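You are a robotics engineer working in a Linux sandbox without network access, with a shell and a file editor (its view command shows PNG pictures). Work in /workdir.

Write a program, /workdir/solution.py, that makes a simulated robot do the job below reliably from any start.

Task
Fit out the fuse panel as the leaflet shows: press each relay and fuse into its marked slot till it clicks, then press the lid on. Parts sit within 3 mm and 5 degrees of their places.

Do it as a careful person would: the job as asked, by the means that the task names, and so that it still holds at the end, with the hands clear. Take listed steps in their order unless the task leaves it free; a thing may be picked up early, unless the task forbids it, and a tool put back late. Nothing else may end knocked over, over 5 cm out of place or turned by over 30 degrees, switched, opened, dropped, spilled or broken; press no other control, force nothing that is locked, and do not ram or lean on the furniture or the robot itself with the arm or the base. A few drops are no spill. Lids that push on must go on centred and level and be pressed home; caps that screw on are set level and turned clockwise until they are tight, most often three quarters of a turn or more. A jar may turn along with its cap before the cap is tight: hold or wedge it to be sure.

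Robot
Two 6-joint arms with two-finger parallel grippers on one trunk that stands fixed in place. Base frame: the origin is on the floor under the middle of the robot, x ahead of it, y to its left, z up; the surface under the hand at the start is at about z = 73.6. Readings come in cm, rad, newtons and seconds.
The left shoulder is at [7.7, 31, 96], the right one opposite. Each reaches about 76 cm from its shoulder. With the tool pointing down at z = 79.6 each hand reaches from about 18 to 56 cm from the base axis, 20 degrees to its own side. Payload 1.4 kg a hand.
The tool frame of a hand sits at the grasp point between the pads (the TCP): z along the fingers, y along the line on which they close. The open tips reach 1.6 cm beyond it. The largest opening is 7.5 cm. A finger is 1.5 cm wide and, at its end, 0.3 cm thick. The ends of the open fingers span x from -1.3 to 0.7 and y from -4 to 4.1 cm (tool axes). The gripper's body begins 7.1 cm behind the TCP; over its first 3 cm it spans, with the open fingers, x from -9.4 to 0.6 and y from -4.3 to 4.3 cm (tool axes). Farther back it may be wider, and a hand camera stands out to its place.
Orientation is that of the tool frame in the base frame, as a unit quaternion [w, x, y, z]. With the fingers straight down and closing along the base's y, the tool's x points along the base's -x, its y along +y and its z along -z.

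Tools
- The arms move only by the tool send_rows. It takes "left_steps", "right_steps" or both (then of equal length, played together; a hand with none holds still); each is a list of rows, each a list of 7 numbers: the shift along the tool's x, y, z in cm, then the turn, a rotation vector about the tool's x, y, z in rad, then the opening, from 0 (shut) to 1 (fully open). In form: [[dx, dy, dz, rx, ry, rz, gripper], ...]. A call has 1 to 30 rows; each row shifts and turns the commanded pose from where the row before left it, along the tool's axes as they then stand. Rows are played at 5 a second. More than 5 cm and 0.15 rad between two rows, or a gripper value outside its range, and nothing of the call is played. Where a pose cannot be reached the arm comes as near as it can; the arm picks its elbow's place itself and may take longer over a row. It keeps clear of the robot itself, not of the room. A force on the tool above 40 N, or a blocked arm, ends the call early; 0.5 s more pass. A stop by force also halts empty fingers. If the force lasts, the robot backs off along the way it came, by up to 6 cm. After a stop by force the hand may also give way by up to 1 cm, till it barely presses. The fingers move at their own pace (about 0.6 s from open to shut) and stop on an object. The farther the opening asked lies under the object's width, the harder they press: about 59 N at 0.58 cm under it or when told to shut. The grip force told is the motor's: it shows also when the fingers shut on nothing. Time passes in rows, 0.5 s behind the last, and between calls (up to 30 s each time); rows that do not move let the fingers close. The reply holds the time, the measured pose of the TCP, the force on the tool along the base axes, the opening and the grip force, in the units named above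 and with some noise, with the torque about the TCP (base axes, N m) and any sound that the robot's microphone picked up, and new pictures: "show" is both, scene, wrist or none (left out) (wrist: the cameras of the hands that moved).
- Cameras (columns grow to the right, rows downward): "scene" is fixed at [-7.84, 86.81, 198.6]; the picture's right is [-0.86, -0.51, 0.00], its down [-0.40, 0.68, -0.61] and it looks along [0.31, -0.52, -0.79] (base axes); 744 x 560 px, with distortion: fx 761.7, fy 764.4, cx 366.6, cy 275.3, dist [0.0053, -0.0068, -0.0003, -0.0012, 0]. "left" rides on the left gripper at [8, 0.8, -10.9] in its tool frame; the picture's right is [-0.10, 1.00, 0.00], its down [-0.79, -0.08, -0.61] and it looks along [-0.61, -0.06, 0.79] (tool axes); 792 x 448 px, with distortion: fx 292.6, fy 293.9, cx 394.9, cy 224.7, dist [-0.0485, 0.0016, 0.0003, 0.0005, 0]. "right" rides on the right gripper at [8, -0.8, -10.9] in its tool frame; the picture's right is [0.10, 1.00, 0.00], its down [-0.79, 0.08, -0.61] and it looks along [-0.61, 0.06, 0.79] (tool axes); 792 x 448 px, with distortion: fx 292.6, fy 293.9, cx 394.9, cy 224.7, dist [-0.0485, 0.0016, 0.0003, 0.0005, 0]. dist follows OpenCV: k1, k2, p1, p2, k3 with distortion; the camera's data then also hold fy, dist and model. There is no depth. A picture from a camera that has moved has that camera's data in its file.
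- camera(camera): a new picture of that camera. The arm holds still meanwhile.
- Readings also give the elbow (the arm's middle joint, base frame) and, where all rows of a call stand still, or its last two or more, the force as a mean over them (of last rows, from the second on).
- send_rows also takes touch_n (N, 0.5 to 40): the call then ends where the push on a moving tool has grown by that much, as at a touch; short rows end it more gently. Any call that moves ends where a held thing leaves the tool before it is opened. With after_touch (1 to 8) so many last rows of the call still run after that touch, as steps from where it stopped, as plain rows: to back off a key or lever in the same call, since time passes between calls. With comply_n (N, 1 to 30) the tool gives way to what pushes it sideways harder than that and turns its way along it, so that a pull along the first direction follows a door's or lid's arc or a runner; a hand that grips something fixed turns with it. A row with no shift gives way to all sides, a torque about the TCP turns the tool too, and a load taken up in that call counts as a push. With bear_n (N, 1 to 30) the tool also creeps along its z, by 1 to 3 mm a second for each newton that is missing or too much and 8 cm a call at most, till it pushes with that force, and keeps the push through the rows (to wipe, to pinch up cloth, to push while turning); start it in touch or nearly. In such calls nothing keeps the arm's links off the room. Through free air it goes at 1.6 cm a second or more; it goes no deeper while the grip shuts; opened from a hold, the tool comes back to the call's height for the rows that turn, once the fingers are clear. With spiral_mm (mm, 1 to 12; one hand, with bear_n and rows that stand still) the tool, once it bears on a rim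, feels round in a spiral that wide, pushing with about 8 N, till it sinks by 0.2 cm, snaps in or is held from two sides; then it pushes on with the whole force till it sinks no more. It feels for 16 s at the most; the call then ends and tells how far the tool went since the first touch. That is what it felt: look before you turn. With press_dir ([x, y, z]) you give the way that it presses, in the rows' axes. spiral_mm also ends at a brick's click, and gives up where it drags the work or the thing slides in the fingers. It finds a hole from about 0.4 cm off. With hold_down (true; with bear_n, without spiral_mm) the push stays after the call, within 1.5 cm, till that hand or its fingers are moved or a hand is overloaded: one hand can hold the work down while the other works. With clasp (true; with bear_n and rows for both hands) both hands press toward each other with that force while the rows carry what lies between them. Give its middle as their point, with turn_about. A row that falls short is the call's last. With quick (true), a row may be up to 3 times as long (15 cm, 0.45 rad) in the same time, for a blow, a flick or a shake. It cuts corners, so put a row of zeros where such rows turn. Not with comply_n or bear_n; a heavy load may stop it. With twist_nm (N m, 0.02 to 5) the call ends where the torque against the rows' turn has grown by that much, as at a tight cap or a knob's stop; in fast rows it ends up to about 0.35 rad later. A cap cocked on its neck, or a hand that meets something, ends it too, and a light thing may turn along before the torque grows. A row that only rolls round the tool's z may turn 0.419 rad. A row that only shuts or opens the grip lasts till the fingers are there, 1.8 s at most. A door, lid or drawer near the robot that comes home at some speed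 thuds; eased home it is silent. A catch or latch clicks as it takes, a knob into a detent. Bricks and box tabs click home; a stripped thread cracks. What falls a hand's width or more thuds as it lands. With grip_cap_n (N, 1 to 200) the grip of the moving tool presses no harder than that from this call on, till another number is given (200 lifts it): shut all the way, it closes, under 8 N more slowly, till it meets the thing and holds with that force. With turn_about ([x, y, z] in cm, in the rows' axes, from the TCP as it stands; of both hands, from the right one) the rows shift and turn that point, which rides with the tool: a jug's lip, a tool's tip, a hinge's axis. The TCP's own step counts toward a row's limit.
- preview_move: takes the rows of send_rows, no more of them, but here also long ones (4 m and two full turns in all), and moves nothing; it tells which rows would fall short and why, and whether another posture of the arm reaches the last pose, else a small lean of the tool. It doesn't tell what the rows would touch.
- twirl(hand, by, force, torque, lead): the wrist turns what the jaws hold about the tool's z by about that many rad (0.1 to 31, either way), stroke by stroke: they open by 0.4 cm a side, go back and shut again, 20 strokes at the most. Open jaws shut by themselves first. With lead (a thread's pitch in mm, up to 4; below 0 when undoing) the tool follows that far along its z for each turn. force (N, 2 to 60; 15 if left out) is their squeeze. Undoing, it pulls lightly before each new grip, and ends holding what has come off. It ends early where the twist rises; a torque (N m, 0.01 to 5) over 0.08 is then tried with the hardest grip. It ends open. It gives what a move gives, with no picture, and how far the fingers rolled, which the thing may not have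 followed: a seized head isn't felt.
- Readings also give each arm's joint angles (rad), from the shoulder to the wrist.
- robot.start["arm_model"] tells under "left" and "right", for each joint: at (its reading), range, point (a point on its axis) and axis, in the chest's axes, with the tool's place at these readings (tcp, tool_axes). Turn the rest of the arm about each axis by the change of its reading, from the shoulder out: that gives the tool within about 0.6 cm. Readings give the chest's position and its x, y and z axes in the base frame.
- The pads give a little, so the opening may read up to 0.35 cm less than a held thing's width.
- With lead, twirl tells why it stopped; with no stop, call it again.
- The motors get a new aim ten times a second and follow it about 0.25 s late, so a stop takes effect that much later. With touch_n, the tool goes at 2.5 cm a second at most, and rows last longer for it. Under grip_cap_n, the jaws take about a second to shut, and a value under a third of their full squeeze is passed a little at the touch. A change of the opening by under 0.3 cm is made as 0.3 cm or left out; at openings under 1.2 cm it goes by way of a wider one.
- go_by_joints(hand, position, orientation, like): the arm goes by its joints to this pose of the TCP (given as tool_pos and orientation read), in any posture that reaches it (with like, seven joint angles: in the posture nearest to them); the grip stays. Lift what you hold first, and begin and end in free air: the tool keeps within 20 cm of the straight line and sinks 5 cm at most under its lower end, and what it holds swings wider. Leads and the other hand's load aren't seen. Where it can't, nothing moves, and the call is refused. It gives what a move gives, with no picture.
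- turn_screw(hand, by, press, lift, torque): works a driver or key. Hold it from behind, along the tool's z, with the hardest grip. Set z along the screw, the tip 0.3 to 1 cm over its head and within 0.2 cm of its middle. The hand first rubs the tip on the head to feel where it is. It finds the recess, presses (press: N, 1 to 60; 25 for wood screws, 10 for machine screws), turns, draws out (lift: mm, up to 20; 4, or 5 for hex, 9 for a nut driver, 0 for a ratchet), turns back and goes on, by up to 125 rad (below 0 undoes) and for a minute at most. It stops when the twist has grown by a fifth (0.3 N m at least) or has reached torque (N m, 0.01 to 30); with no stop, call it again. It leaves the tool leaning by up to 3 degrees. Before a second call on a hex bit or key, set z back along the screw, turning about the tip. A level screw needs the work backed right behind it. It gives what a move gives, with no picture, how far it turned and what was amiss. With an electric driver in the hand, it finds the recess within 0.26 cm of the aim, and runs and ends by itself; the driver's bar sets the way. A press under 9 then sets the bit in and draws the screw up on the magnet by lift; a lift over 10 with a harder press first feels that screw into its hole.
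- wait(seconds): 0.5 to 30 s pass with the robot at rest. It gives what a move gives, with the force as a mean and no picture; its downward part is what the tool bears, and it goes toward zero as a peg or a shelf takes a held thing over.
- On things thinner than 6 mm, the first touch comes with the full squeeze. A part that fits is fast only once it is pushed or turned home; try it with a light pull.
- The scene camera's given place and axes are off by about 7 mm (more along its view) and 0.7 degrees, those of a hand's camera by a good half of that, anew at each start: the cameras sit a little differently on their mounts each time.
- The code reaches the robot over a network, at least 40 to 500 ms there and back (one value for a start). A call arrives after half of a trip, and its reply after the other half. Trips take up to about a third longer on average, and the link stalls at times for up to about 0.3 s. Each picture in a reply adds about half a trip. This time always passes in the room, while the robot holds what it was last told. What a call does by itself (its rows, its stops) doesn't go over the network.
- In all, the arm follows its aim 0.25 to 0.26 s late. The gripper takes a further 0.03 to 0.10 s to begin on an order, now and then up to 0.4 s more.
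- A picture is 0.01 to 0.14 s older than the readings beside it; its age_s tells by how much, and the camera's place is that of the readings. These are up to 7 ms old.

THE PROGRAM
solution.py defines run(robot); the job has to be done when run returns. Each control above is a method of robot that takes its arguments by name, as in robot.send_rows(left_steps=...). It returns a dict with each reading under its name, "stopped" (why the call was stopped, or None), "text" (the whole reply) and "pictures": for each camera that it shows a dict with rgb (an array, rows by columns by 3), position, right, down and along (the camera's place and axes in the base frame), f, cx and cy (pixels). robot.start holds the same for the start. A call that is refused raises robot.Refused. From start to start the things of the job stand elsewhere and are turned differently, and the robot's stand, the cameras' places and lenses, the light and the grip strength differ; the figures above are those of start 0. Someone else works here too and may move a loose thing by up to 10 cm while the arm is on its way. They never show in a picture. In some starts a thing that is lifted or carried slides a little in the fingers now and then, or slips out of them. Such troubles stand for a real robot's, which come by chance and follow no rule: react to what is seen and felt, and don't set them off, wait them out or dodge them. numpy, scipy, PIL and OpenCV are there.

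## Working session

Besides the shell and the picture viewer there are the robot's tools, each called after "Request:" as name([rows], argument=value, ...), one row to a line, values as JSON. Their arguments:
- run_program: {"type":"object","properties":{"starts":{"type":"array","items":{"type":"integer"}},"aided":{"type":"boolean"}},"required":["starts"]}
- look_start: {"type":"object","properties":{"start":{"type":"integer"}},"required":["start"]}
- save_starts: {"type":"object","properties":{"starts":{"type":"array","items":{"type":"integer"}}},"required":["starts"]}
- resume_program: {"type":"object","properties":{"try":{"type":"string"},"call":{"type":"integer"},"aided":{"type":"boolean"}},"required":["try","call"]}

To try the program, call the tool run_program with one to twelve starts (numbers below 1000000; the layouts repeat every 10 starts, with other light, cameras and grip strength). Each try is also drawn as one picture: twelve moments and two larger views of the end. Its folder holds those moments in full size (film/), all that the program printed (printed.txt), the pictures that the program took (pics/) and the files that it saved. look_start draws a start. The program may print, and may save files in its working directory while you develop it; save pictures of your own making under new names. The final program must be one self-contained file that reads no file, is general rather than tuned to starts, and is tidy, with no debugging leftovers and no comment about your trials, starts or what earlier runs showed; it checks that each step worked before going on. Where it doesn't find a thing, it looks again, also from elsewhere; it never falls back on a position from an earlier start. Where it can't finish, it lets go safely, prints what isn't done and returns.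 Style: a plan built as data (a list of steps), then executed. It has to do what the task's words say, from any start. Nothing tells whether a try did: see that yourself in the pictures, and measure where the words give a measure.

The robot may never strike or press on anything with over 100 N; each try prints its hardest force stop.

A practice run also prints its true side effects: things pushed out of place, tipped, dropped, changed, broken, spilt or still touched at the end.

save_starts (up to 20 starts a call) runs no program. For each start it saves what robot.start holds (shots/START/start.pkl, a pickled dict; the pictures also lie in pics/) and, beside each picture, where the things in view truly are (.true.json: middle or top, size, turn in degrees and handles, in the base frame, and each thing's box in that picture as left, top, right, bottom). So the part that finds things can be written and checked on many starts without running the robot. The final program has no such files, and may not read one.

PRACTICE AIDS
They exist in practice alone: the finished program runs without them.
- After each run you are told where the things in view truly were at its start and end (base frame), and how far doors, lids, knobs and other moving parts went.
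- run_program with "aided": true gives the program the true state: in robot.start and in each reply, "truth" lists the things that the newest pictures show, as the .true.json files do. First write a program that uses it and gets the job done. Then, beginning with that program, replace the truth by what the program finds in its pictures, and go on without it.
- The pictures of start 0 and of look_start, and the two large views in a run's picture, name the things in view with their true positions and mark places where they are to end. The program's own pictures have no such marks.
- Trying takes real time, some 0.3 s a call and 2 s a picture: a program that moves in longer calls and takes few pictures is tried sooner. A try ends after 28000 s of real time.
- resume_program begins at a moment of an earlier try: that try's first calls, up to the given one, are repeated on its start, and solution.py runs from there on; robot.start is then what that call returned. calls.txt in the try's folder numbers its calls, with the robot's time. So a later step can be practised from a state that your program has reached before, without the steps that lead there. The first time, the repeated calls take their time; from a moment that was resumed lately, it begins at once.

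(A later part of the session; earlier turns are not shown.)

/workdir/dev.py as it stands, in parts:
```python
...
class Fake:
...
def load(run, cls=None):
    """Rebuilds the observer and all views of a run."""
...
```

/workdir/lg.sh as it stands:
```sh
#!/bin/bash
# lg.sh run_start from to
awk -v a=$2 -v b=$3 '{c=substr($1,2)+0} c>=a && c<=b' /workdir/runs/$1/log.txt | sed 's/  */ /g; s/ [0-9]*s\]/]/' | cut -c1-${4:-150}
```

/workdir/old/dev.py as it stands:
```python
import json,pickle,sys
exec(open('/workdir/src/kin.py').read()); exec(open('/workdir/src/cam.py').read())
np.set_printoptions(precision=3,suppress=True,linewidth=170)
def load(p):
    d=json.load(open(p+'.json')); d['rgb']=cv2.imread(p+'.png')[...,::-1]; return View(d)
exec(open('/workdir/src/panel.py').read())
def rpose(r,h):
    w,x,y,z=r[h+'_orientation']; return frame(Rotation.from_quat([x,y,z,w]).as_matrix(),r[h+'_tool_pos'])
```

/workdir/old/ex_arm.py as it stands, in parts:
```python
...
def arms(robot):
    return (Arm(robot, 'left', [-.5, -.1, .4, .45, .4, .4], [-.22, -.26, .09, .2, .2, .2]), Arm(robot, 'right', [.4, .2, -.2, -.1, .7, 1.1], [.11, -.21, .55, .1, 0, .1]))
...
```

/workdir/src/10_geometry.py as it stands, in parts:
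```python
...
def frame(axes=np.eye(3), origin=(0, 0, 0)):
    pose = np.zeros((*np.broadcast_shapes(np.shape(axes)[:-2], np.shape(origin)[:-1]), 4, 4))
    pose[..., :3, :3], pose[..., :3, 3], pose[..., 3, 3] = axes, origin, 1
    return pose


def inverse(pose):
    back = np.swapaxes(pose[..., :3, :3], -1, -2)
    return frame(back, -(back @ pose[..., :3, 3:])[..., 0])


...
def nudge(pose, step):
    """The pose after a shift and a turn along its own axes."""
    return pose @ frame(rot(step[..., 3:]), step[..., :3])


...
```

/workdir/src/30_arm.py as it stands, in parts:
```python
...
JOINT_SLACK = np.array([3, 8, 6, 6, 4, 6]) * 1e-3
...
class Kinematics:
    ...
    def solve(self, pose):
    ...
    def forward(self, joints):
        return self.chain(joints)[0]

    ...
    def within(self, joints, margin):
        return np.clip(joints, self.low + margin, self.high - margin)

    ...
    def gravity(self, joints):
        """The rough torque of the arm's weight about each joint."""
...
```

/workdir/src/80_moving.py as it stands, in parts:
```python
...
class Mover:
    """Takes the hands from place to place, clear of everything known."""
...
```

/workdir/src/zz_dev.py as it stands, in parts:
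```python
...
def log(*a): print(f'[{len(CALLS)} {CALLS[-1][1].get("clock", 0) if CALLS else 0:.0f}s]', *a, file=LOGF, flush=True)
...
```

```bash
cd /workdir && ./lg.sh 019_start19 190 330 170 | grep -v settled | head -120; cat show.py; sed -n 1,200p dev.py
```

```text
[192] MOVE fit FAN left 1.7 lean -37 53 X [27.53 38.06 75.76] [56.41 20.42 79.66] rest 0
[198] picked 2.73 [-0. 0.04 -0.25 0.12 -0.22 0.01]
[199] seat [ 0.04 -0.01 -0.07 -0.05 -0.05 0.04]
[202] rub [-0.06 -0.12] ([56.7, 19.2, 79.9], 101.0, 0)
[203] bear 8 0.85 [ 0.14 -0.13 0.59 -0.56 0.26 0. ] [-4.0, -1.4, 6.1] ([56.7, 19.2, 79.8], 101.0, 0)
[204] bear 13 0.47 [ 0.24 -0.24 0.07 -0.91 0.3 0.02] [-1.7, -0.9, 10.7] ([56.7, 19.2, 79.4], 101.0, 1)
[205] bear 18 0.41 [ 0.22 -0.35 -0.22 -1.28 0.25 0.24] [2.5, -0.6, 15.3] ([56.7, 19.2, 79.3], 101.0, 1)
[206] !! None ['heard: snap']
[206] bear 23 0.09 [ 0.45 -0.46 -0.78 -1.7 -0.19 0.16] [5.7, -0.7, 19.9] ([56.7, 19.2, 79.0], 101.0, 1)
[207] bear 4 0.14 [ 0.08 -0.05 -0.01 -0.24 1.09 -0.09] [-5.7, -1.7, 0.4] ([56.7, 19.2, 79.0], 101.0, 1)
[208] bear 0.5 0.08 [ 0.06 -0.03 0.06 -0.21 1.08 -0.03] [-0.1, -2.4, -0.9] ([56.7, 19.2, 79.0], 101.0, 1)
[210] STEP 7 fit MAIN into slot 3 of row 1
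[210] MOVE carry MAIN right 3.4 lean 47 -43 X [ 60.93 -18.63 75.76] [ 40. -18. 76.86] rest 0
[219] picked 2.7 [-0. -0.01 -0.02 -0.21 0. -0. ]
[224] MOVE fit MAIN left 1.2 lean 53 53 [ 39.85 -18.16 76.86] [57.38 16.12 79.66] rest 3
[232] picked 2.73 [-0.02 0.02 -0.26 0.02 0.15 -0.07]
[233] seat [-0.01 0.06 0.07 -0.09 0.01 0.11]
[236] rub [-0.45 0.32] ([56.8, 15.0, 80.1], -79.0, 1)
[237] bear 8 1.16 [-0.15 -0.02 0.79 -0.14 0.23 -0.22] [2.5, -2.1, 10.3] ([56.8, 15.0, 80.1], -79.0, 0)
[238] bear 4 1.09 [ 0.02 -0.01 0.94 -0.46 -0.87 -0.19] [0.2, -0.1, 7.3] ([56.9, 15.0, 80.1], -80.0, 1)
[241] rub [-0.42 0.24] ([56.8, 14.9, 80.1], -79.0, 0)
[242] bear 8 1.17 [-0.19 -0. 0.8 -0.14 0.4 -0.34] [4.3, -1.1, 8.1] ([56.8, 14.9, 80.1], -79.0, 0)
[243] bear 4 1.11 [-0.13 -0.01 0.96 -0.41 -0.64 -0.09] [-0.1, -0.2, 7.4] ([56.8, 14.9, 80.1], -79.0, 1)
[246] rub [-0.26 0.26] ([57.0, 15.1, 80.1], -79.0, 0)
[247] bear 8 1.22 [-0.19 0.02 0.85 -0.32 0.27 -0.28] [2.8, -1.4, 6.4] ([57.0, 15.1, 80.1], -79.0, 0)
[248] bear 4 1.06 [-0.06 0.17 0.91 -0.23 -0.53 0.12] [-8.6, 3.3, 8.3] ([57.0, 15.1, 80.1], -79.0, 1)
[248] SETBACK the MAIN does not click home
[258] spot MAIN [0.8 1.23 0. ] [ 39.45 -17.88 75.76] 0
[258] spot MAIN [0.8 1.22 0. ] [ 39.45 -17.88 75.76] 1
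[258] spot MAIN [0.8 1.27 0. ] [ 39.47 -17.84 75.66] 2
[258] spot MAIN [0.84 1.67 0.03] [ 39.41 -17.8 76.86] 3
[258] MOVE fit MAIN left 1.5 lean 43 43 [ 39.41 -17.8 76.86] [57.38 16.12 79.66] rest 3
[266] picked 2.7 [ 0.05 0.02 -0.01 0.03 -0.28 -0.09]
[267] SLID [0.54 0. 0.36] [3.44]
[272] MOVE fit MAIN left 1.4 lean 34 34 [ 39.59 -17.67 76.86] [57.38 16.12 79.66] rest 3
[279] picked 2.7 [ 0.21 -0.01 -0.12 0. -0.07 -0.23]
[280] seat [0.03 0.06 0.05 0. 0.06 0.07]
[283] rub [-0.48 0.53] ([56.9, 15.2, 80.1], -78.0, 1)
[284] bear 8 1.11 [-0.19 0.01 0.84 -0. 0.24 0. ] [4.8, -3.4, 12.8] ([56.8, 15.2, 80.1], -79.0, 0)
[285] bear 4 1.11 [-0.15 0.03 0.99 -0.26 -0.52 -0.16] [1.9, -1.4, 6.5] ([56.8, 15.2, 80.1], -79.0, 1)
[288] rub [-0.46 0.28] ([57.0, 15.0, 80.1], -79.0, 0)
[289] bear 8 1.14 [-0.16 -0.02 0.87 0.04 0.33 -0.23] [6.5, -2.6, 9.8] ([56.9, 15.0, 80.1], -79.0, 0)
[290] bear 4 1.07 [-0.11 0.07 0.95 0. -0.42 -0.06] [-3.7, 1.0, 7.1] ([56.9, 15.0, 80.1], -79.0, 1)
[293] rub [-0.19 0.18] ([57.3, 15.1, 80.1], -78.0, 1)
[294] bear 8 1.14 [-0.12 0.07 0.86 -0.08 0.42 0.01] [4.9, -2.7, 10.2] ([57.3, 15.1, 80.1], -78.0, 0)
[295] bear 4 1.07 [-0.11 0.11 0.95 -0.31 -0.23 -0.03] [-4.9, 2.4, 6.4] ([57.2, 15.1, 80.1], -79.0, 1)
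[295] SETBACK the MAIN does not click home
[301] MOVE fit MAIN left 1.5 lean 43 43 X [ 35.74 -15.62 76.86] [57.38 16.12 79.66] rest 3
[308] picked 2.7 [-0. -0.12 -0.13 -0.02 -0.03 -0.27]
[309] seat [-0.01 -0.04 -0.05 0.07 0. 0.01]
[312] rub [-0.26 0.48] ([57.1, 15.2, 80.1], -168.0, 1)
[313] bear 8 1.16 [-0.16 -0.03 0.89 0.56 0.03 -0.05] [4.7, 0.5, 11.1] ([57.1, 15.2, 80.1], -169.0, 0)
[314] bear 4 1.11 [-0.12 0.04 0.98 -0.57 -0.01 0.05] [-11.3, -1.3, 7.8] ([57.1, 15.3, 80.1], -169.0, 1)
[317] rub [-0.18 0.37] ([57.3, 15.2, 80.1], -168.0, 0)
[318] bear 8 1.20 [-0.1 0.07 0.93 0.34 -0.25 -0.02] [5.8, -0.2, 10.1] ([57.3, 15.2, 80.1], -168.0, 0)
[319] bear 4 1.17 [-0.06 0.06 1.04 -0.5 -0.21 0.1 ] [0.0, 0.5, 6.2] ([57.3, 15.3, 80.1], -168.0, 1)
[322] rub [-0.01 0.21] ([57.5, 15.2, 80.1], -168.0, 0)
[323] bear 8 1.17 [-0.04 0.14 0.9 0.66 -0.45 0.04] [4.5, -0.8, 10.0] ([57.5, 15.2, 80.1], -168.0, 1)
[324] bear 4 1.17 [-0.04 0.11 1.03 -0.23 -0.4 0.14] [-3.9, 0.3, 6.5] ([57.5, 15.2, 80.1], -168.0, 1)
[324] SETBACK the MAIN does not click home
"""show.py run cols size cm call... : crops of the views of those calls with their snaps (guess cyan, result magenta); cm=0: whole picture"""
from dev import *
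run,cols,size,cm=sys.argv[1],int(sys.argv[2]),int(sys.argv[3]),float(sys.argv[4])
o=load(run); S=[PANEL,FUSE,RELAY,LID,*STANDS]; ims=[]
for a in sys.argv[5:]:
    plain=a.endswith('p'); c=int(a.rstrip('p'))
    rec=[r for r in o.d['views'] if r['call']>=c][0]; v=view(o,rec); v.rgb=(255*(v.rgb/255)**.75).astype(np.uint8)
    T=[Thing('',S[s[0]],s[5]) for s in rec['snaps']]
    if cm and T: im=crop(v,T[-1],size,cm,not plain)
    else: im=draw(v,[] if plain else T or [Thing('',S[i],p) for k,i,p,f in rec['things']],sc=size/792)
    cv2.putText(im,str(rec['call']),(3,12),0,.45,(255,255,0)); ims.append(im)
tile(ims,cols)
import os
os.environ['OMP_NUM_THREADS']=os.environ['OPENBLAS_NUM_THREADS']='1'
import json,pickle,sys,glob,time
for f in sorted(glob.glob('/workdir/src/[0-9]*.py')): exec(compile(open(f).read(),f,'exec'))
np.set_printoptions(precision=2,suppress=True,linewidth=200)
def picture(p):
    d=json.load(open(p+'.json')); d['rgb']=cv2.imread(p+'.png')[...,::-1]; return d
class Fake:
    def __init__(s,start): s.start=start
def shot(n): return Fake(pickle.load(open(f'/workdir/shots/{n}/start.pkl','rb')))
def tile(ims,cols,out='/workdir/v/m.png'):
    h=max(i.shape[0] for i in ims);w=max(i.shape[1] for i in ims)
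    M=np.zeros(((len(ims)+cols-1)//cols*h,cols*w,3),np.uint8)
    for k,i in enumerate(ims): M[k//cols*h:k//cols*h+i.shape[0],k%cols*w:k%cols*w+i.shape[1]]=np.clip(i if i.ndim==3 else i[...,None],0,255)
    cv2.imwrite(out,M[...,::-1])
def load(run, cls=None):
    """Rebuilds the observer and all views of a run."""
    d=pickle.load(open(f'/workdir/runs/{run}/log.pkl','rb'))
    o=(cls or Observer)(Fake(d['start'])); o.d=d; o.run=run
    fs=sorted((f for f in glob.glob(f'/workdir/runs/{run}/pics/*.png') if 'scene' not in f),key=lambda f:(int(f.split('/')[-1].split('_')[0]),f))
    k=-1;last=None
    for rec in d['views']:
        if (rec['call'],rec['arm'])!=last:
            k+=1;last=rec['call'],rec['arm']
            pos=(d['calls'][rec['call']-1][1] if rec['call'] else d['start'])[rec['arm']+'_tool_pos']
            def ok(f):
                j=json.load(open(f[:-4]+'.json')); return rec['arm'] in f and length((camera_pose(j)@inverse(o.arms[rec['arm']=='right'].nominal_mount))[:3,3]-pos)<.1
            while k<len(fs) and not ok(fs[k]): k+=1
        rec['file']=fs[k][:-4] if k<len(fs) else None
    return o
def view(o,rec,own=True):
    a=o.arms[rec['arm']=='right']; a.trail=rec['trail']; a.width=rec['width']
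    if own and len(rec['errors'])==len(USUAL_ERRORS): a.adopt(rec['errors'])
    v=View(picture(rec['file']),a); v.call=rec['call']; v.rec=rec
    return v
def truth(o,upto=None):
    T={}
    for r in [o.d['start']]+[c[1] for c in o.d['calls'][:upto]]:
        for t in r.get('truth',[]): T[(t['name'],*t['centre'])]=t
    return list(T.values())
def calibrated(run,cls=None):
    G,E=pickle.load(open('/workdir/v/calib.pkl','rb'))[run]
    o=load(run,cls)
    for a,e in zip(o.arms,E): a.adopt(e)
    o.views=[view(o,r,False) for r in o.d['views']]
    o.panel=Thing('panel',PANEL,G); o.bench.things.append(o.panel); o.bench.level=G[2,3]-4; o.bench.chart(o.views)
    return o
def draw(v,things,im=None,sc=1):
    im=cv2.resize(v.rgb,None,fx=sc,fy=sc,interpolation=cv2.INTER_CUBIC) if im is None else im
    for t in things:
        for box in apply(t.pose,t.shape.corners):
            if apply(inverse(v.pose),box)[:,2].min()<2: continue
            p=(v.project(box)+.5)*sc-.5
            for i in range(8):
                for b in (1,2,4):
                    if not i&b: cv2.line(im,tuple((p[i]*16).astype(int).tolist()),tuple((p[i|b]*16).astype(int).tolist()),(255,0,255),1,cv2.LINE_AA,4)
    return im
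def true_pose(t):
    y=np.radians(t['yaw']); c=np.array(t['centre'],float)
    if t['name']=='maxi fuse': y+=np.pi/2
    if t['name'] in('maxi fuse','relay'): c-=.6*heading(y)
    return c,y
def stocked(run,cls=None):
    o=calibrated(run,cls); S=[PANEL,FUSE,RELAY,LID,*STANDS]
    o.bench.things=[o.panel]+[Thing(k,[s for s in S if np.allclose(s.half,b[0,1],atol=.15)][0],p) for k,b,p in pickle.load(open('/workdir/v/stock.pkl','rb'))[run][1:]]
    o.bench.chart(o.views); return o
def crop(v,t,size=160,cm=7,lines=True):
    c=v.project(t.place); r=cm/2*v.lens[0,0]/apply(inverse(v.pose),t.place)[2]; sc=size/2/r
    w=copy(v); A=np.array([[sc,0,size/2-sc*c[0]],[0,sc,size/2-sc*c[1]],[0,0,1]]); w.lens=A@v.lens; w.rgb=cv2.warpAffine(v.rgb,A[:2],(size,size),flags=cv2.INTER_CUBIC)
    return draw(w,[t] if lines else [])
```

```bash
cd /workdir && cat miss.py; ./lg.sh 019_start19 224 247 170 | grep -v bear; ./lg.sh 019_start19 100 150 170 | grep -v "bear [48]"; python3 - <<'E'
import pickle
d=pickle.load(open('runs/019_start19/log.pkl','rb'))
for c in (233,234,235,236):
    kw,r=d['calls'][c-1]
    print(c,{k:v for k,v in r.items() if k.startswith('left')}, len(kw['left_steps']))
    print([ (t['name'],t['centre'],t['yaw']) for t in r['truth'] if 'panel' in t['name'] or t['centre'][2]>78])
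E
```

```text
"""miss.py run pattern [max per start] [starts]: crops of the views at setbacks"""
from dev import *
import re
S=[PANEL,FUSE,RELAY,LID,*STANDS]; ims=[]
for f in sorted(glob.glob(f'/workdir/runs/{sys.argv[1]}_start*/log.txt')):
    run=f.split('/')[-2]
    if sys.argv[4:] and run.split('start')[1] not in sys.argv[4:]: continue
    C=[]; last=None
    for l in open(f):
        if 'STEP' in l: last=None
        if 'SETBACK' in l and re.search(sys.argv[2],l):
            if l.split(']')[1]!=last or 'lid' in l: C.append(int(l[1:].split()[0]))
            last=l.split(']')[1]
    if not C: continue
    o=load(run)
    for c in C[:int(sys.argv[3])]:
        rec=[r for r in o.d['views'] if r['call']<=c and r['snaps']][-1]; v=view(o,rec); v.rgb=(255*(v.rgb/255)**.75).astype(np.uint8)
        s=rec['snaps'][-1]; im=crop(v,Thing('',S[s[0]],s[5]),220,34 if s[0]==3 else 11)
        cv2.putText(im,f"{run.split('start')[1]}:{rec['call']} {s[6]:.2f}",(3,12),0,.45,(255,255,0)); ims.append(im)
tile(ims,6)
[224] MOVE fit MAIN left 1.2 lean 53 53 [ 39.85 -18.16 76.86] [57.38 16.12 79.66] rest 3
[230] settled [-0.17 -0.04 -0.23 0.01 -0.13 -0.14]
[232] picked 2.73 [-0.02 0.02 -0.26 0.02 0.15 -0.07]
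[233] seat [-0.01 0.06 0.07 -0.09 0.01 0.11]
[235] settled [ 0.11 0.17 -0.24 -0.18 0.29 0.17]
[236] rub [-0.45 0.32] ([56.8, 15.0, 80.1], -79.0, 1)
[240] settled [ 0.28 0.23 -0.16 -0.17 0.21 0.15]
[241] rub [-0.42 0.24] ([56.8, 14.9, 80.1], -79.0, 0)
[245] settled [ 0.43 0.34 -0.14 -0.11 0.58 0.32]
[246] rub [-0.26 0.26] ([57.0, 15.1, 80.1], -79.0, 0)
[102] MOVE fit FAN left 1.5 lean -37 53 X [ 37.66 -10.11 75.76] [55.45 24.71 79.66] rest 0
[107] settled [-0.12 -0.23 -0.03 0.24 -0.05 0.36]
[109] picked 2.7 [ 0. -0.05 -0.16 -0.05 -0.13 0.01]
[110] seat [ 0.04 0.04 -0.06 -0.19 0.01 -0.1 ]
[112] settled [ 0.24 -0.19 -0.21 -0.06 0.06 -0.28]
[113] rub [ 0.12 -0.35] ([55.6, 23.7, 80.1], 101.0, 1)
[117] settled [ 0.45 -0.33 0.02 -0.02 0.19 -0.46]
[118] rub [ 0.26 -0.31] ([55.5, 23.7, 80.1], 102.0, 1)
[122] settled [ 0.15 -0.29 -0.18 -0.01 -0.45 -0.28]
[123] rub [ 0.15 -0.45] ([55.6, 23.9, 80.1], 101.0, 1)
[125] SETBACK the FAN does not click home
[138] spot FAN [0.86 2.22 0.4 ] [37.7 -9.87 75.76] 0
[138] spot FAN [0.86 2.14 0.32] [37.7 -9.87 75.76] 1
[138] spot FAN [0.88 1.9 0. ] [37.76 -9.9 75.66] 2
[138] spot FAN [0.67 0.91 0. ] [37.64 -9.82 76.86] 3
[138] MOVE fit FAN left 1.7 lean 47 -43 X [37.7 -9.87 75.76] [55.45 24.71 79.66] rest 0
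[142] settled [ 0.1 0.08 0. 0.2 -0.26 0.05]
[144] picked 2.7 [-0.05 -0.09 -0.18 0.28 -0. -0.01]
[145] seat [ 0.05 -0.02 -0.08 0.15 -0.07 -0.04]
[147] settled [-0.12 0.34 -0.05 0.02 -0.41 0.1 ]
[148] rub [ 0.53 -0.41] ([55.2, 23.8, 80.1], 101.0, 1)
[150] bear 13 0.57 [ 0.18 -0.22 0.19 -0.63 -0.08 0.3 ] [-4.0, -2.6, 11.3] ([55.2, 23.8, 80.1], 102.0, 0)
233 {'left_tool_pos': [56.24, 14.63, 85.76], 'left_orientation': [0.452, -0.083, 0.887, 0.051], 'left_wrist_force': [2.5, -1.6, -0.6], 'left_moment': [0.06, 0.03, 0.03], 'left_width': 2.73, 'left_grip_force': 51.8, 'left_joint angles': [0.421, 0.593, 0.0, 1.798, -0.093, 2.065, 0.382], 'left_elbow': [21.31, 23.21, 117.9], "left joints allow a turn about the tool's z of": [2.443, -1.571]} 15
[('relay', [55.8, 23.5, 79.0], 101.0), ('relay', [56.7, 19.2, 79.0], 101.0), ('relay', [56.8, 15.0, 83.5], -80.0), ('fuse panel lid', [78.8, -20.2, 77.7], -142.0)]
234 {'left_tool_pos': [56.08, 14.72, 82.6], 'left_orientation': [0.451, -0.087, 0.887, 0.049], 'left_wrist_force': [-0.9, 0.4, 2.0], 'left_moment': [0.02, 0.06, 0.02], 'left_width': 2.73, 'left_grip_force': 52.5, 'left_joint angles': [0.419, 0.66, 0.0, 1.838, -0.194, 2.063, 0.389], 'left_elbow': [22.59, 22.59, 116.91], "left joints allow a turn about the tool's z of": [2.443, -1.571]} 7
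[('relay', [55.8, 23.5, 79.0], 101.0), ('relay', [56.7, 19.2, 79.0], 101.0), ('relay', [56.7, 15.1, 80.4], -79.0), ('fuse panel lid', [78.8, -20.2, 77.7], -142.0)]
235 {'left_tool_pos': [56.4, 14.52, 82.86], 'left_orientation': [0.455, -0.086, 0.885, 0.048], 'left_wrist_force': [-6.6, 3.3, 3.8], 'left_moment': [0.03, 0.15, -0.04], 'left_width': 2.73, 'left_grip_force': 52.3, 'left_joint angles': [0.419, 0.661, 0.0, 1.827, -0.197, 2.063, 0.387], 'left_elbow': [22.59, 22.63, 116.77], "left joints allow a turn about the tool's z of": [2.443, -1.571]} 4
[('relay', [55.8, 23.5, 79.0], 101.0), ('relay', [56.7, 19.2, 79.0], 101.0), ('relay', [57.1, 15.0, 80.6], -79.0), ('fuse panel lid', [78.8, -20.2, 77.7], -142.0)]
236 {'left_tool_pos': [56.15, 14.56, 82.32], 'left_orientation': [0.451, -0.086, 0.887, 0.048], 'left_wrist_force': [1.4, -0.4, 2.6], 'left_moment': [0.05, 0.11, 0.01], 'left_width': 2.73, 'left_grip_force': 52.0, 'left_joint angles': [0.421, 0.67, 0.0, 1.834, -0.201, 2.061, 0.391], 'left_elbow': [22.79, 22.5, 116.7], "left joints allow a turn about the tool's z of": [2.443, -1.571]} 29
[('relay', [55.8, 23.5, 79.0], 101.0), ('relay', [56.7, 19.2, 79.0], 101.0), ('relay', [56.8, 15.0, 80.1], -79.0), ('fuse panel lid', [78.8, -20.2, 77.7], -142.0)]
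```

```bash
cd /workdir && cat > /tmp/a.py <<'E'
from dev import *
for f in sorted(glob.glob('runs/019_start*/log.pkl')):
    d=pickle.load(open(f,'rb')); o=Mover(Fake(d['start']))
    for arm in o.arms:
        X=[];prev=arm.joints
        for c,name,cmds,j in d['moves']:
            if name!=arm.name: continue
            T=arm.nominal.forward(j)
            if T[2,3]>82.5 and len(cmds)>6:
                X.append((cmds[-1]-j, arm.nominal.gravity(j), cmds[-1]-cmds[-5],j))
        e,g,dv,J=map(np.array,zip(*X))
        out=[]
        for k in range(6):
            m=np.abs(dv[:,k])>.02
            A=np.column_stack([np.ones(m.sum()),g[m,k]-g[m,k].mean(),np.sign(dv[m,k])])
            p=np.linalg.lstsq(A,e[m,k],rcond=None)[0]
            out.append('%5.1f %4.1f %4.1f ±%3.1f'%(*(p*1e3),np.std(e[m,k]-A@p)*1e3))
        print(f[14:16],arm.name[0],'|'.join(out))
print(g.mean(0),g.std(0))
E
python3 - < /tmp/a.py
```

```text
11 l   1.4  0.0  3.7 ±3.2|  0.2 -1.7  7.4 ±4.1|  2.9  4.7  3.4 ±6.6| -2.4 -6.4  4.9 ±4.7| -1.5 -2.8  5.1 ±2.3|  2.3 -231.2  2.3 ±4.1
11 r  -1.5  0.0  5.0 ±2.9| -5.9  0.0  5.7 ±7.2|  3.1  0.3  4.9 ±11.2| -0.3 -2.8  8.3 ±7.3| -0.6  3.1  5.9 ±3.0|  0.9 911.2  3.2 ±3.6
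14 l   0.7  0.0  3.1 ±2.6|  0.9 -0.6  5.9 ±4.0|  1.4  1.6  2.9 ±6.2| -2.8 -2.0  6.2 ±6.8| -0.6 -8.6  4.9 ±2.1|  2.1 466.0  2.0 ±4.0
14 r   2.9  0.0  2.0 ±2.3| -0.9 -0.3  6.4 ±4.2|  1.0  1.1  2.1 ±8.6|  0.4 -2.6  5.2 ±6.5| -0.6 -0.4  5.1 ±2.6|  1.1 728.6  4.2 ±2.9
18 l   2.5  0.0  4.7 ±4.1| -1.6 -0.6  4.6 ±5.9|  3.3 -0.3  1.5 ±12.1| -2.4 -4.7  3.1 ±7.7| -0.2  1.0  5.9 ±3.1|  0.7 66.6  3.6 ±4.8
18 r  -2.8  0.0  4.0 ±3.6| -0.1 -1.2  5.4 ±3.0|  4.6  6.2  2.5 ±6.4| -4.4 -13.8  2.3 ±5.3| -0.8  0.9  4.6 ±2.4| -1.9 -85.8  4.5 ±3.3
19 l  -2.2  0.0  0.1 ±5.2|  9.5  0.5  7.8 ±6.3|-13.8  3.3  7.7 ±11.9| -1.0 -4.3  4.8 ±7.8| -1.4 -6.0  2.9 ±3.3|  0.2 -145.6  3.2 ±6.2
19 r   0.8  0.0  2.5 ±1.9|  1.4 -0.1  5.4 ±3.2|  0.8 -5.0  3.3 ±4.9|  7.6 -0.2 11.7 ±10.4| -0.9  0.5  4.0 ±2.2| -0.5 -136.0  3.5 ±2.9
2/ l   0.6  0.0  2.5 ±1.7|  0.1 -0.1  5.9 ±4.0| -2.7 -0.8  4.5 ±6.3| 17.0 -11.8 18.5 ±26.8|  0.8  3.8  5.4 ±2.5|  0.4 -292.2  4.1 ±3.0
2/ r  -1.9  0.0  2.7 ±2.9| -2.1 -1.0  5.8 ±4.5|  1.0  4.4  2.9 ±5.6|  1.0  0.1  6.3 ±5.2|  1.3 -7.0  4.0 ±2.5| -1.2 -207.4  3.8 ±4.3
20 l  -0.4  0.0  3.1 ±2.2| -0.4  0.1  5.5 ±4.4|  3.9  3.4  2.8 ±5.8| -3.7 -5.4  2.4 ±5.2|  0.9 -4.5  3.1 ±2.3|  1.5 976.3  2.4 ±2.0
20 r   1.6  0.0 -0.3 ±4.0|  2.6  0.4  4.8 ±5.1| -7.9 -7.7  5.1 ±6.0|  1.8 -4.6  5.1 ±6.4| -0.8 -1.1  3.8 ±2.3| -0.7 532.7  3.9 ±4.3
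43 l   0.8  0.0  3.3 ±3.0| -1.4 -0.4  5.8 ±3.9|  0.0 -1.5  2.0 ±5.5| 11.8 -16.0  9.5 ±15.8|  0.6  4.1  5.0 ±2.5|  0.2 -650.5  3.8 ±3.5
43 r   1.2  0.0 -0.5 ±4.7|  3.4  0.5  3.1 ±5.2|-10.1 -4.5  3.5 ±9.6|  6.4  5.5  5.3 ±6.8|  0.5 -11.2  4.2 ±2.3|  1.9 277.6  1.1 ±5.1
5/ l  -3.1  0.0  2.3 ±3.5|  0.4  0.3  6.7 ±6.1|  1.9 -4.0  1.6 ±8.3| -0.3  1.8  4.1 ±4.8|  3.3 12.1  4.0 ±3.9| -0.3 -59.6  3.4 ±4.0
5/ r   0.8  0.0  0.6 ±2.8|  1.6 -0.4  6.8 ±5.8| -0.9 -2.5  2.7 ±8.6| -0.4 -8.2  3.6 ±5.3| -0.3 -0.1  5.0 ±2.2|  1.2  7.8  2.8 ±4.6
57 l  -3.8  0.0  0.5 ±5.2|  4.1 -0.7  9.4 ±8.5|-11.1  9.1  7.3 ±11.5|  4.6 -5.8  3.5 ±7.6|  4.3 -1.9  4.9 ±4.5| -4.7 -137.2  3.7 ±8.6
57 r   1.6  0.0  2.5 ±3.6|  0.6  0.7  5.6 ±4.8| -0.9 -6.6  3.3 ±9.1|  9.8 -7.9 15.3 ±12.5|  0.5  2.8  5.5 ±3.0|  1.8 1350.2  3.0 ±4.0
6/ l  -1.7  0.0  2.8 ±3.3| -1.4 -0.2  5.9 ±6.5|  0.4 -4.2  1.3 ±9.9|  1.9 -4.6  6.8 ±5.9| -0.2 -2.8  4.2 ±2.6| -2.5 -1358.7  4.7 ±4.2
6/ r   0.5  0.0  3.7 ±2.3| -0.2 -0.1  6.5 ±4.5|  1.9  1.2  2.4 ±6.9| -2.1 -0.7  5.4 ±4.6|  0.6 -4.3  4.0 ±2.6| -0.1 294.3  2.9 ±3.4
[ 0.    7.36  4.56  0.25  0.03 -0.  ] [0.   2.68 0.46 0.46 0.13 0.  ]
```

```bash
cd /workdir && cat > /tmp/a.py <<'E'
from dev import *
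for run,nm,hi in (('19','left',112),('2','left',150)):
    d=pickle.load(open(f'runs/019_start{run}/log.pkl','rb')); o=Mover(Fake(d['start']))
    arm=o.arms[nm=='right']; print(arm.nominal.low,arm.nominal.high)
    for c,name,cmds,j in d['moves']:
        if name!=arm.name or c>hi or len(cmds)<7: continue
        print(c,len(cmds),((cmds[-1]-j)*1e3).round().astype(int),(arm.nominal.forward(cmds[-1])-arm.nominal.forward(j))[:3,3].round(1),'elb %.2f'%cmds[:,2].min(),'lim %.2f'%np.minimum(cmds-arm.nominal.low,arm.nominal.high-cmds)[:,[0,1,3,4,5]].min())
E
python3 - < /tmp/a.py
```

```text
[-3.02 -1.54  0.15 -1.3  -1.54 -2.06] [2.58 2.06 2.81 1.78 1.54 2.06]
1 11 [ 3 -6  3 -6 -3  0] [0.  0.  0.2] elb 1.38 lim 0.25
2 9 [ 0 -2  0 -6  1 -3] [ 0.1 -0.   0.1] elb 1.67 lim 0.68
3 9 [ 1  5 -5  1  4 -5] [0.1 0.  0. ] elb 1.60 lim 0.46
6 12 [-4  2 -1  7 -3  2] [-0.2 -0.1  0. ] elb 1.55 lim 0.07
12 7 [ 1  7 -3 -2  7 -8] [ 0.1  0.1 -0.1] elb 1.55 lim 0.11
13 11 [ -3  10 -15   4  -5  -5] [ 0.1 -0.3  0. ] elb 1.11 lim 0.20
14 21 [ 3 -7  3 -4  2  7] [0.  0.1 0.1] elb 1.14 lim 0.24
15 11 [-3  4 -4  4 -3 -1] [-0.  -0.1 -0.1] elb 1.30 lim 0.34
16 30 [-2 -3  2 -5  1 -2] [0.1 0.  0. ] elb 0.28 lim 0.12
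17 18 [ 1 -2 -2  6  1 -4] [-0.1 -0.1  0.1] elb 1.53 lim 0.06
29 28 [ 0 -3 -3  1  2  1] [0.1 0.  0.2] elb 0.27 lim 0.10
30 7 [-4 -6 -2 -4  7 -6] [ 0.2 -0.1  0.3] elb 0.88 lim 0.35
31 7 [-1 -4 -5  2  4  0] [ 0.1 -0.   0.3] elb 1.15 lim 0.70
32 9 [ 4  8 -1 -2 -5  6] [ 0.   0.1 -0.3] elb 1.42 lim 0.98
33 7 [  5  -5   5 -14  -4   8] [0.2 0.2 0.3] elb 1.63 lim 1.20
34 22 [ -1   9 -10  11   1   8] [ 0.  -0.1 -0.1] elb 1.39 lim 0.49
35 8 [  3  11 -12   4  -5   3] [ 0.2  0.  -0.2] elb 0.95 lim 0.29
36 8 [ 4  7 -3  5 -6 -1] [-0.1  0.1 -0.3] elb 0.58 lim 0.25
37 28 [-1  0 -8  6  3 -3] [ 0.1 -0.1  0.2] elb 0.59 lim 0.26
38 18 [-7  1 -1  6  0 -2] [ 0.1 -0.2  0. ] elb 1.24 lim 0.06
43 19 [ -5  16 -14   3  -5  -4] [ 0.1 -0.3 -0.4] elb 0.76 lim 0.10
44 10 [ 1 -3 -5  6 -4 -3] [-0.   0.   0.3] elb 0.78 lim 0.33
46 36 [ 0  8 -7 -3  0 10] [ 0.2 -0.2 -0.1] elb 0.86 lim 0.33
47 19 [ 1 15 -7  0  0 -5] [-0.   0.1 -0.6] elb 0.84 lim 0.42
53 32 [ 5 28 10 53 23 -2] [-2.2  0.4 -2.1] elb 0.95 lim 0.99
57 9 [ -3  15 -16  11   4  -6] [-0.1 -0.1 -0.5] elb 0.69 lim 0.98
64 21 [ 1 13 -4 -4 -9  8] [-0.  -0.1 -0.3] elb 0.68 lim 0.76
69 16 [  2  21 -15   2   2  -5] [ 0.1  0.2 -0.8] elb 0.75 lim 0.77
72 28 [  7  13 -14  36  16  -4] [-0.4  0.7 -0.8] elb 0.82 lim 0.87
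78 15 [ -3  19 -23  13   7   4] [ 0.1 -0.2 -0.2] elb 0.78 lim 0.41
80 33 [ 1 15 -4 -3 -7 -5] [ 0.1 -0.  -0.4] elb 0.80 lim 0.42
81 8 [ -7  18 -27  15   6  -9] [ 0.2 -0.2 -0.3] elb 0.59 lim 0.32
82 12 [ -3  18 -27  11   4   4] [ 0.1 -0.2 -0.3] elb 0.62 lim 0.34
87 39 [ 4 37  3 69 31 13] [-2.1  1.  -3.2] elb 0.72 lim 0.66
91 21 [-14   4  -5   8   4 -11] [ 0.2 -0.2  0.1] elb 1.23 lim 0.06
105 33 [ -3  12 -16   7   2   6] [-0.1 -0.2 -0.1] elb 0.73 lim 0.10
110 22 [ -4  21 -15   1  -8  -6] [ 0.1 -0.3 -0.5] elb 0.63 lim 0.27
111 7 [ -6  27 -31  16  -8  -3] [ 0.2 -0.4 -0.4] elb 1.00 lim 0.63
[-3.02 -1.54  0.15 -1.3  -1.54 -2.06] [2.58 2.06 2.81 1.78 1.54 2.06]
1 12 [ 0 -5  2 -5 -2  7] [ 0.  -0.   0.1] elb 1.32 lim 0.12
2 9 [ 2  1 -6  5  2  0] [0.  0.1 0.1] elb 1.67 lim 0.68
3 9 [ 1  0 -3  2  4 -4] [0.  0.1 0.1] elb 1.56 lim 0.33
6 14 [ 1  0 -3 17 -5  1] [-0.3  0.1  0.2] elb 1.55 lim 0.00
14 20 [ 6 -3  2 -3 -4  3] [0.  0.1 0. ] elb 1.55 lim 0.06
15 29 [ 0 -1  3 -3  7  4] [0.  0.1 0. ] elb 1.73 lim 0.13
16 10 [-1  2 -6  6 -6  0] [-0.  -0.1  0. ] elb 1.56 lim 0.16
18 8 [  1   9 -10  -5  -7  -7] [ 0.1 -0.3 -0.2] elb 1.24 lim 0.17
19 9 [-2  5 -4  2  9  6] [ 0.1 -0.  -0. ] elb 1.19 lim 0.31
20 11 [ 4  6 -7  3 -5 -3] [ 0.1  0.1 -0.1] elb 0.65 lim 0.21
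21 12 [  4 -11   6  -5  -2  -4] [0.1 0.1 0.3] elb 0.68 lim 0.24
22 7 [ 1  4  2 -4  3 -5] [-0.   0.1 -0.2] elb 1.66 lim 1.20
23 11 [-3  6 -6  4  8 -5] [ 0.  -0.  -0.1] elb 0.80 lim 0.56
24 7 [ 4  7 -7  3  1  3] [ 0.1  0.2 -0.1] elb 0.59 lim 0.25
25 8 [ 1  8  2 -5  7 -4] [ 0.1  0.1 -0.4] elb 0.61 lim 0.28
26 10 [ 5 -8  0  6 -5  0] [0.  0.1 0.3] elb 0.91 lim 0.52
27 29 [ 0 -2  0 62  4  6] [-0.8 -1.3  0.4] elb 0.51 lim -0.05
39 19 [-3  4  0 -5 -3 -8] [ 0.2 -0.1 -0.1] elb 0.73 lim 0.05
40 9 [-2 -5 -3  0 -1 -1] [ 0.1 -0.1  0.3] elb 0.74 lim 0.24
42 34 [ 0 -4 -5  6  3  2] [-0.   0.   0.3] elb 0.90 lim 0.30
43 19 [ 3  7 -6 -1 -4 -4] [ 0.1  0.1 -0.2] elb 0.93 lim 0.33
46 27 [ 6 26  8 44 20  2] [-1.9  0.4 -1.8] elb 1.00 lim 1.01
50 8 [ -2  11 -12   7   6  -5] [ 0.  -0.  -0.2] elb 0.88 lim 1.01
53 19 [ 3 -5 -8  9 -4 -1] [0.1 0.1 0.4] elb 0.82 lim 0.38
54 9 [-3  4 -3  2 10 -3] [ 0.   0.  -0.2] elb 0.59 lim 0.21
55 25 [  2   0 -16   9   0   6] [0.2 0.1 0.4] elb 0.60 lim 0.21
56 12 [ -2  14 -15   4   3  -1] [ 0.1 -0.1 -0.3] elb 0.77 lim 0.33
62 43 [ 6 24 12 46 35  0] [-1.9  0.8 -2. ] elb 0.83 lim 0.90
66 7 [ -4  11 -17   8   5  -3] [ 0.1 -0.2 -0.2] elb 0.61 lim 0.90
70 45 [ 9 28 10 59 16  8] [-2.4  0.7 -2.2] elb 0.64 lim 0.81
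74 20 [ 2  2 -8 80 -1  9] [-0.9 -1.5  0.6] elb 1.04 lim -0.06
97 25 [  0  10 -12  12  -4   5] [-0.1 -0.1 -0.3] elb 0.62 lim 0.06
103 36 [19 17  4 47 66 -8] [-1.8  1.6 -1.9] elb 0.79 lim 0.80
109 11 [ -2  -4 -12   8   5   4] [0.2 0.  0.5] elb 0.88 lim 0.18
110 26 [  3  11 -16   9   4  -9] [ 0.1  0.2 -0.1] elb 0.82 lim 0.21
111 10 [ -2  11 -20   7  -5  -1] [ 0.2 -0.1  0.1] elb 0.65 lim 0.29
112 14 [-2 12 -5 -6  4  5] [ 0.  -0.  -0.5] elb 0.58 lim 0.31
117 41 [22 20  6 55 61 16] [-2.4  1.8 -2. ] elb 0.65 lim 0.77
123 15 [ 2  1 -2 -2 -1 -1] [ 0.1  0.1 -0. ] elb 0.88 lim 0.39
124 19 [ -2  -1 -13   8   8   2] [0.1 0.1 0.4] elb 0.88 lim 0.31
125 13 [  4   8 -10   2  -3   4] [ 0.2  0.2 -0.1] elb 0.92 lim 0.32
126 12 [-2  9 -3 -5 -4 -3] [ 0.  -0.2 -0.4] elb 0.63 lim 0.55
131 40 [21 15  7 73 60 -1] [-2.6  1.6 -1.9] elb 0.69 lim 0.79
137 9 [  1  -4 -15  13   3  -5] [0.  0.1 0.5] elb 0.89 lim 0.47
138 15 [-2 11 -8 14  6  5] [-0.1 -0.  -0.2] elb 0.90 lim 0.30
139 26 [  4   7 -13   6  -7  -4] [ 0.1  0.1 -0. ] elb 0.63 lim 0.31
140 17 [ 5 -1 -2 80 -2  9] [-1.  -1.6  0.5] elb 0.65 lim -0.06
```

```bash
cd /workdir && cat > /tmp/a.py <<'E'
from dev import *
for run,nm in (('19','left'),('57','left'),('43','right'),('20','right'),('18','right')):
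    d=pickle.load(open(f'runs/019_start{run}/log.pkl','rb')); o=Mover(Fake(d['start']))
    arm=o.arms[nm=='right']; K=arm.nominal
    X=[(c,K.within(cmds[-1],.01),j,np.tanh((cmds[-1]-cmds[-5])/.01)) for c,name,cmds,j in d['moves'] if name==nm and len(cmds)>6 and K.forward(j)[2,3]>80.5 and np.abs(K.within(cmds[-1],.01)-j).max()<.04]
    print(run,nm)
    for i in range(0,min(len(X)-8,80),16):
        c,C,J,S=map(np.array,zip(*X[i:i+16]))
        P=frame(origin=[45,0,80])
        f=lambda x:np.append(((K.solve(nudge(P,x)@inverse(P)@K.forward(C))-J-JOINT_SLACK*S*.8)/.004).ravel(),x/[1,1,1,.03,.03,.03])
        r=least_squares(f,np.zeros(6),loss='soft_l1')
        print('  ',c[0],c[-1],r.x*[1,1,1,1e3,1e3,1e3],np.sqrt((r.fun**2).mean()).round(2))
E
python3 - < /tmp/a.py; python3 - <<'E'
import pickle
for s in (5,20,6):
  d=pickle.load(open(f'/workdir/runs/019_start{s}/log.pkl','rb'))
  for i,(kw,r) in enumerate(d['calls']):
    if 'hand' in kw: print(s,i,r['clock']-d['calls'][i-1][1]['clock'])
E
```

```text
19 left
   1 34 [-0.11  0.02 -0.07  0.4   1.59 -0.32] 0.68
   35 105 [-0.04  0.07  0.07  0.19 -3.72  0.77] 1.07
   110 160 [-0.09  0.12  0.25 -0.45 -3.82  4.42] 1.79
   170 249 [-0.13  0.11  0.3  -0.14 -4.38  1.95] 1.8
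   250 296 [-0.19  0.17  0.19  0.72 -1.5   4.44] 1.38
57 left
   1 38 [ 0.02 -0.04  0.    0.02 -1.84 -0.81] 0.87
   47 99 [-0.03 -0.09 -0.15  1.41  0.14  1.27] 1.39
   100 185 [-0.03 -0.2   0.03 -3.75  0.39  2.62] 1.1
   198 355 [-0.16 -0.07  0.01 -3.75  2.78  1.15] 1.19
   364 482 [-0.07 -0.01  0.02 -3.88  0.03  0.26] 0.99
43 right
   4 34 [-0.03  0.02 -0.06 -0.17  1.24  0.67] 0.77
   35 198 [-0.11 -0.01 -0.1   0.28  1.06 -0.69] 1.25
   204 337 [-0.24 -0.15 -0.26 -2.    1.73  0.06] 0.89
   338 466 [-0.34 -0.11 -0.36 -0.89  1.19 -0.22] 0.84
   467 607 [-0.26 -0.04 -0.33 -0.56  1.7  -1.53] 0.94
20 right
   4 27 [-0.1   0.04 -0.06  0.45  1.19  0.66] 0.75
   29 138 [-0.13  0.04 -0.05  2.22  3.02 -0.9 ] 0.89
   149 244 [-0.21 -0.04  0.01  1.75  3.22 -1.13] 1.18
   250 346 [-0.21 -0.03 -0.06  2.54  2.56 -0.8 ] 1.1
   356 470 [-0.08 -0.04 -0.05  2.01  0.34 -3.06] 0.97
18 right
   4 25 [ 0.06  0.04 -0.02  0.9  -0.89 -0.12] 0.77
   26 234 [ 0.04  0.06 -0.08 -0.1   1.63 -1.05] 1.17
   239 359 [ 0.12  0.14  0.21  1.   -1.51 -0.85] 2.21
   369 471 [ 0.03  0.13  0.12 -0.28  2.   -0.67] 1.66
5 364 0.7000000000000455
5 366 0.8000000000000682
5 368 0.6999999999999318
20 572 1.0
6 589 1.2000000000000455
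6 591 1.0
```

```bash
cd /workdir && ./lg.sh 019_start6 574 612 260 | grep -v "spot"; echo; ./lg.sh 019_start5 345 385 260
```

```text
[576] MOVE fit 20 A right 1.4 lean -37 53 [ 31.75 -18.34 73.92] [ 44.4 -28.17 78.52] rest 0
[579] settled [ 0.04 -0.22 -0.07 0.29 0.03 0.45]
[581] picked 2.81 [-0.08 -0.05 -0.16 0.05 0.03 -0.01]
[582] seat [ 0. -0.01 -0.01 0.1 -0. 0.09]
[584] settled [ 0.1 -0.1 -0.01 0.19 0.4 -0.24]
[585] rub [ 0.03 -0.01] ([45.0, -28.7, 78.7], 83.0, 1)
[586] bear 8 0.58 [ 0.16 -0.01 0.29 -0.26 -0.83 0.14] [0.3, 0.5, 8.8] ([45.0, -28.7, 78.3], 83.0, 1)
[587] bear 13 0.48 [ 0.48 0.04 -0.06 -0.16 -1.79 0.12] [3.8, -0.1, 8.4] ([45.0, -28.7, 78.2], 83.0, 1)
[588] bear 18 0.24 [ 0.84 0.02 -0.58 -0.24 -2.74 0.21] [5.4, 0.3, 14.9] ([45.0, -28.7, 78.0], 83.0, 3)
[589] !! None ["right hand out of reach, approached as far as the arm can: row 2 (row 2: the arm would meet the robot's body; short by 1.2 cm and 0.035 rad)"]
[590] SETBACK the right arm stopped: out of reach
[591] !! stopped in row 5 (right hand): the force on the tool passed its limit at 40 N (the readings are from after the stop); the commanded pose is now the measured one ['stopped in row 5 (right hand): the force on the tool passed its limit at 40 N (the readi
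[592] SETBACK the right arm stopped: stopped in row 5 (right hand): the force on the tool passed its limit at 40 N (the readings are from after the stop); the commanded pose is now the measured one
[606] SETBACK the 20 A is not in sight

[348] MOVE fit 40 A right 1.2 lean -37 53 [29.87 -9.5 73.86] [50.57 -9.01 78.46] rest 0
[353] settled [-0.07 -0.25 -0.15 0.18 -0.05 -0.42]
[355] picked 2.78 [-0.08 0.06 -0.26 -0.05 -0.05 -0. ]
[356] seat [ 0.03 0.03 -0.03 -0.01 -0.04 -0.04]
[358] settled [ 0.53 -0.23 -0.29 0.09 0.4 -0.37]
[359] rub [ 0.19 -0.04] ([50.0, -8.3, 78.7], 89.0, 2)
[360] bear 8 0.63 [ 0.26 0.07 0.29 -0.93 -0.57 0.58] [3.1, 1.1, 7.1] ([49.9, -8.3, 78.4], 89.0, 3)
[361] bear 13 0.60 [ 0.5 0.2 -0.02 -0.93 -0.68 0.66] [5.4, 3.3, 9.3] ([49.9, -8.3, 78.3], 89.0, 5)
[362] bear 18 0.45 [ 0.78 0.33 -0.34 -0.55 -1.47 0.68] [4.4, 1.7, 14.9] ([49.9, -8.3, 78.2], 89.0, 5)
[363] bear 23 0.50 [ 0.88 0.34 -0.64 -0.11 -2.07 0.81] [5.5, 2.8, 20.9] ([49.9, -8.3, 78.1], 89.0, 5)
[364] !! stopped in row 3 (right hand): the arm was blocked; the commanded pose is now the measured one ['stopped in row 3 (right hand): the arm was blocked; the commanded pose is now the measured one']
[365] SETBACK the right arm stopped: stopped in row 3 (right hand): the arm was blocked; the commanded pose is now the measured one
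[366] !! stopped in row 6 (right hand): the force on the tool passed its limit at 40 N (the readings are from after the stop); the commanded pose is now the measured one ['stopped in row 6 (right hand): the force on the tool passed its limit at 40 N (the readi
[367] SETBACK the right arm stopped: stopped in row 6 (right hand): the force on the tool passed its limit at 40 N (the readings are from after the stop); the commanded pose is now the measured one
[368] !! stopped in row 6 (right hand): the force on the tool passed its limit at 40 N (the readings are from after the stop); the commanded pose is now the measured one ['stopped in row 6 (right hand): the force on the tool passed its limit at 40 N (the readi
[369] SETBACK the right arm stopped: stopped in row 6 (right hand): the force on the tool passed its limit at 40 N (the readings are from after the stop); the commanded pose is now the measured one
[371] SLID [-0.04 0. -0.03] [-13.75]
[375] MOVE fit 40 A right 1.4 lean -25 65 [ 30.71 -10.02 73.86] [50.57 -9.01 78.46] rest 0
[378] settled [-0.09 -0.22 0.09 0.29 -0.13 -0.06]
[380] picked 2.8 [ 0.13 0.1 -0.06 -0.04 -0.12 0. ]
[381] seat [ 0.09 -0.03 -0.02 -0.04 -0. 0.01]
[383] settled [-0.17 0.18 0.07 -0.11 -0.31 0.19]
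[384] rub [ 0.08 -0.11] ([50.0, -8.2, 78.7], 89.0, 0)
[385] bear 8 0.65 [ 0.14 0.07 0.28 -0.25 -0.87 0.22] [3.2, -0.2, 7.2] ([50.0, -8.3, 78.4], 89.0, 0)
```

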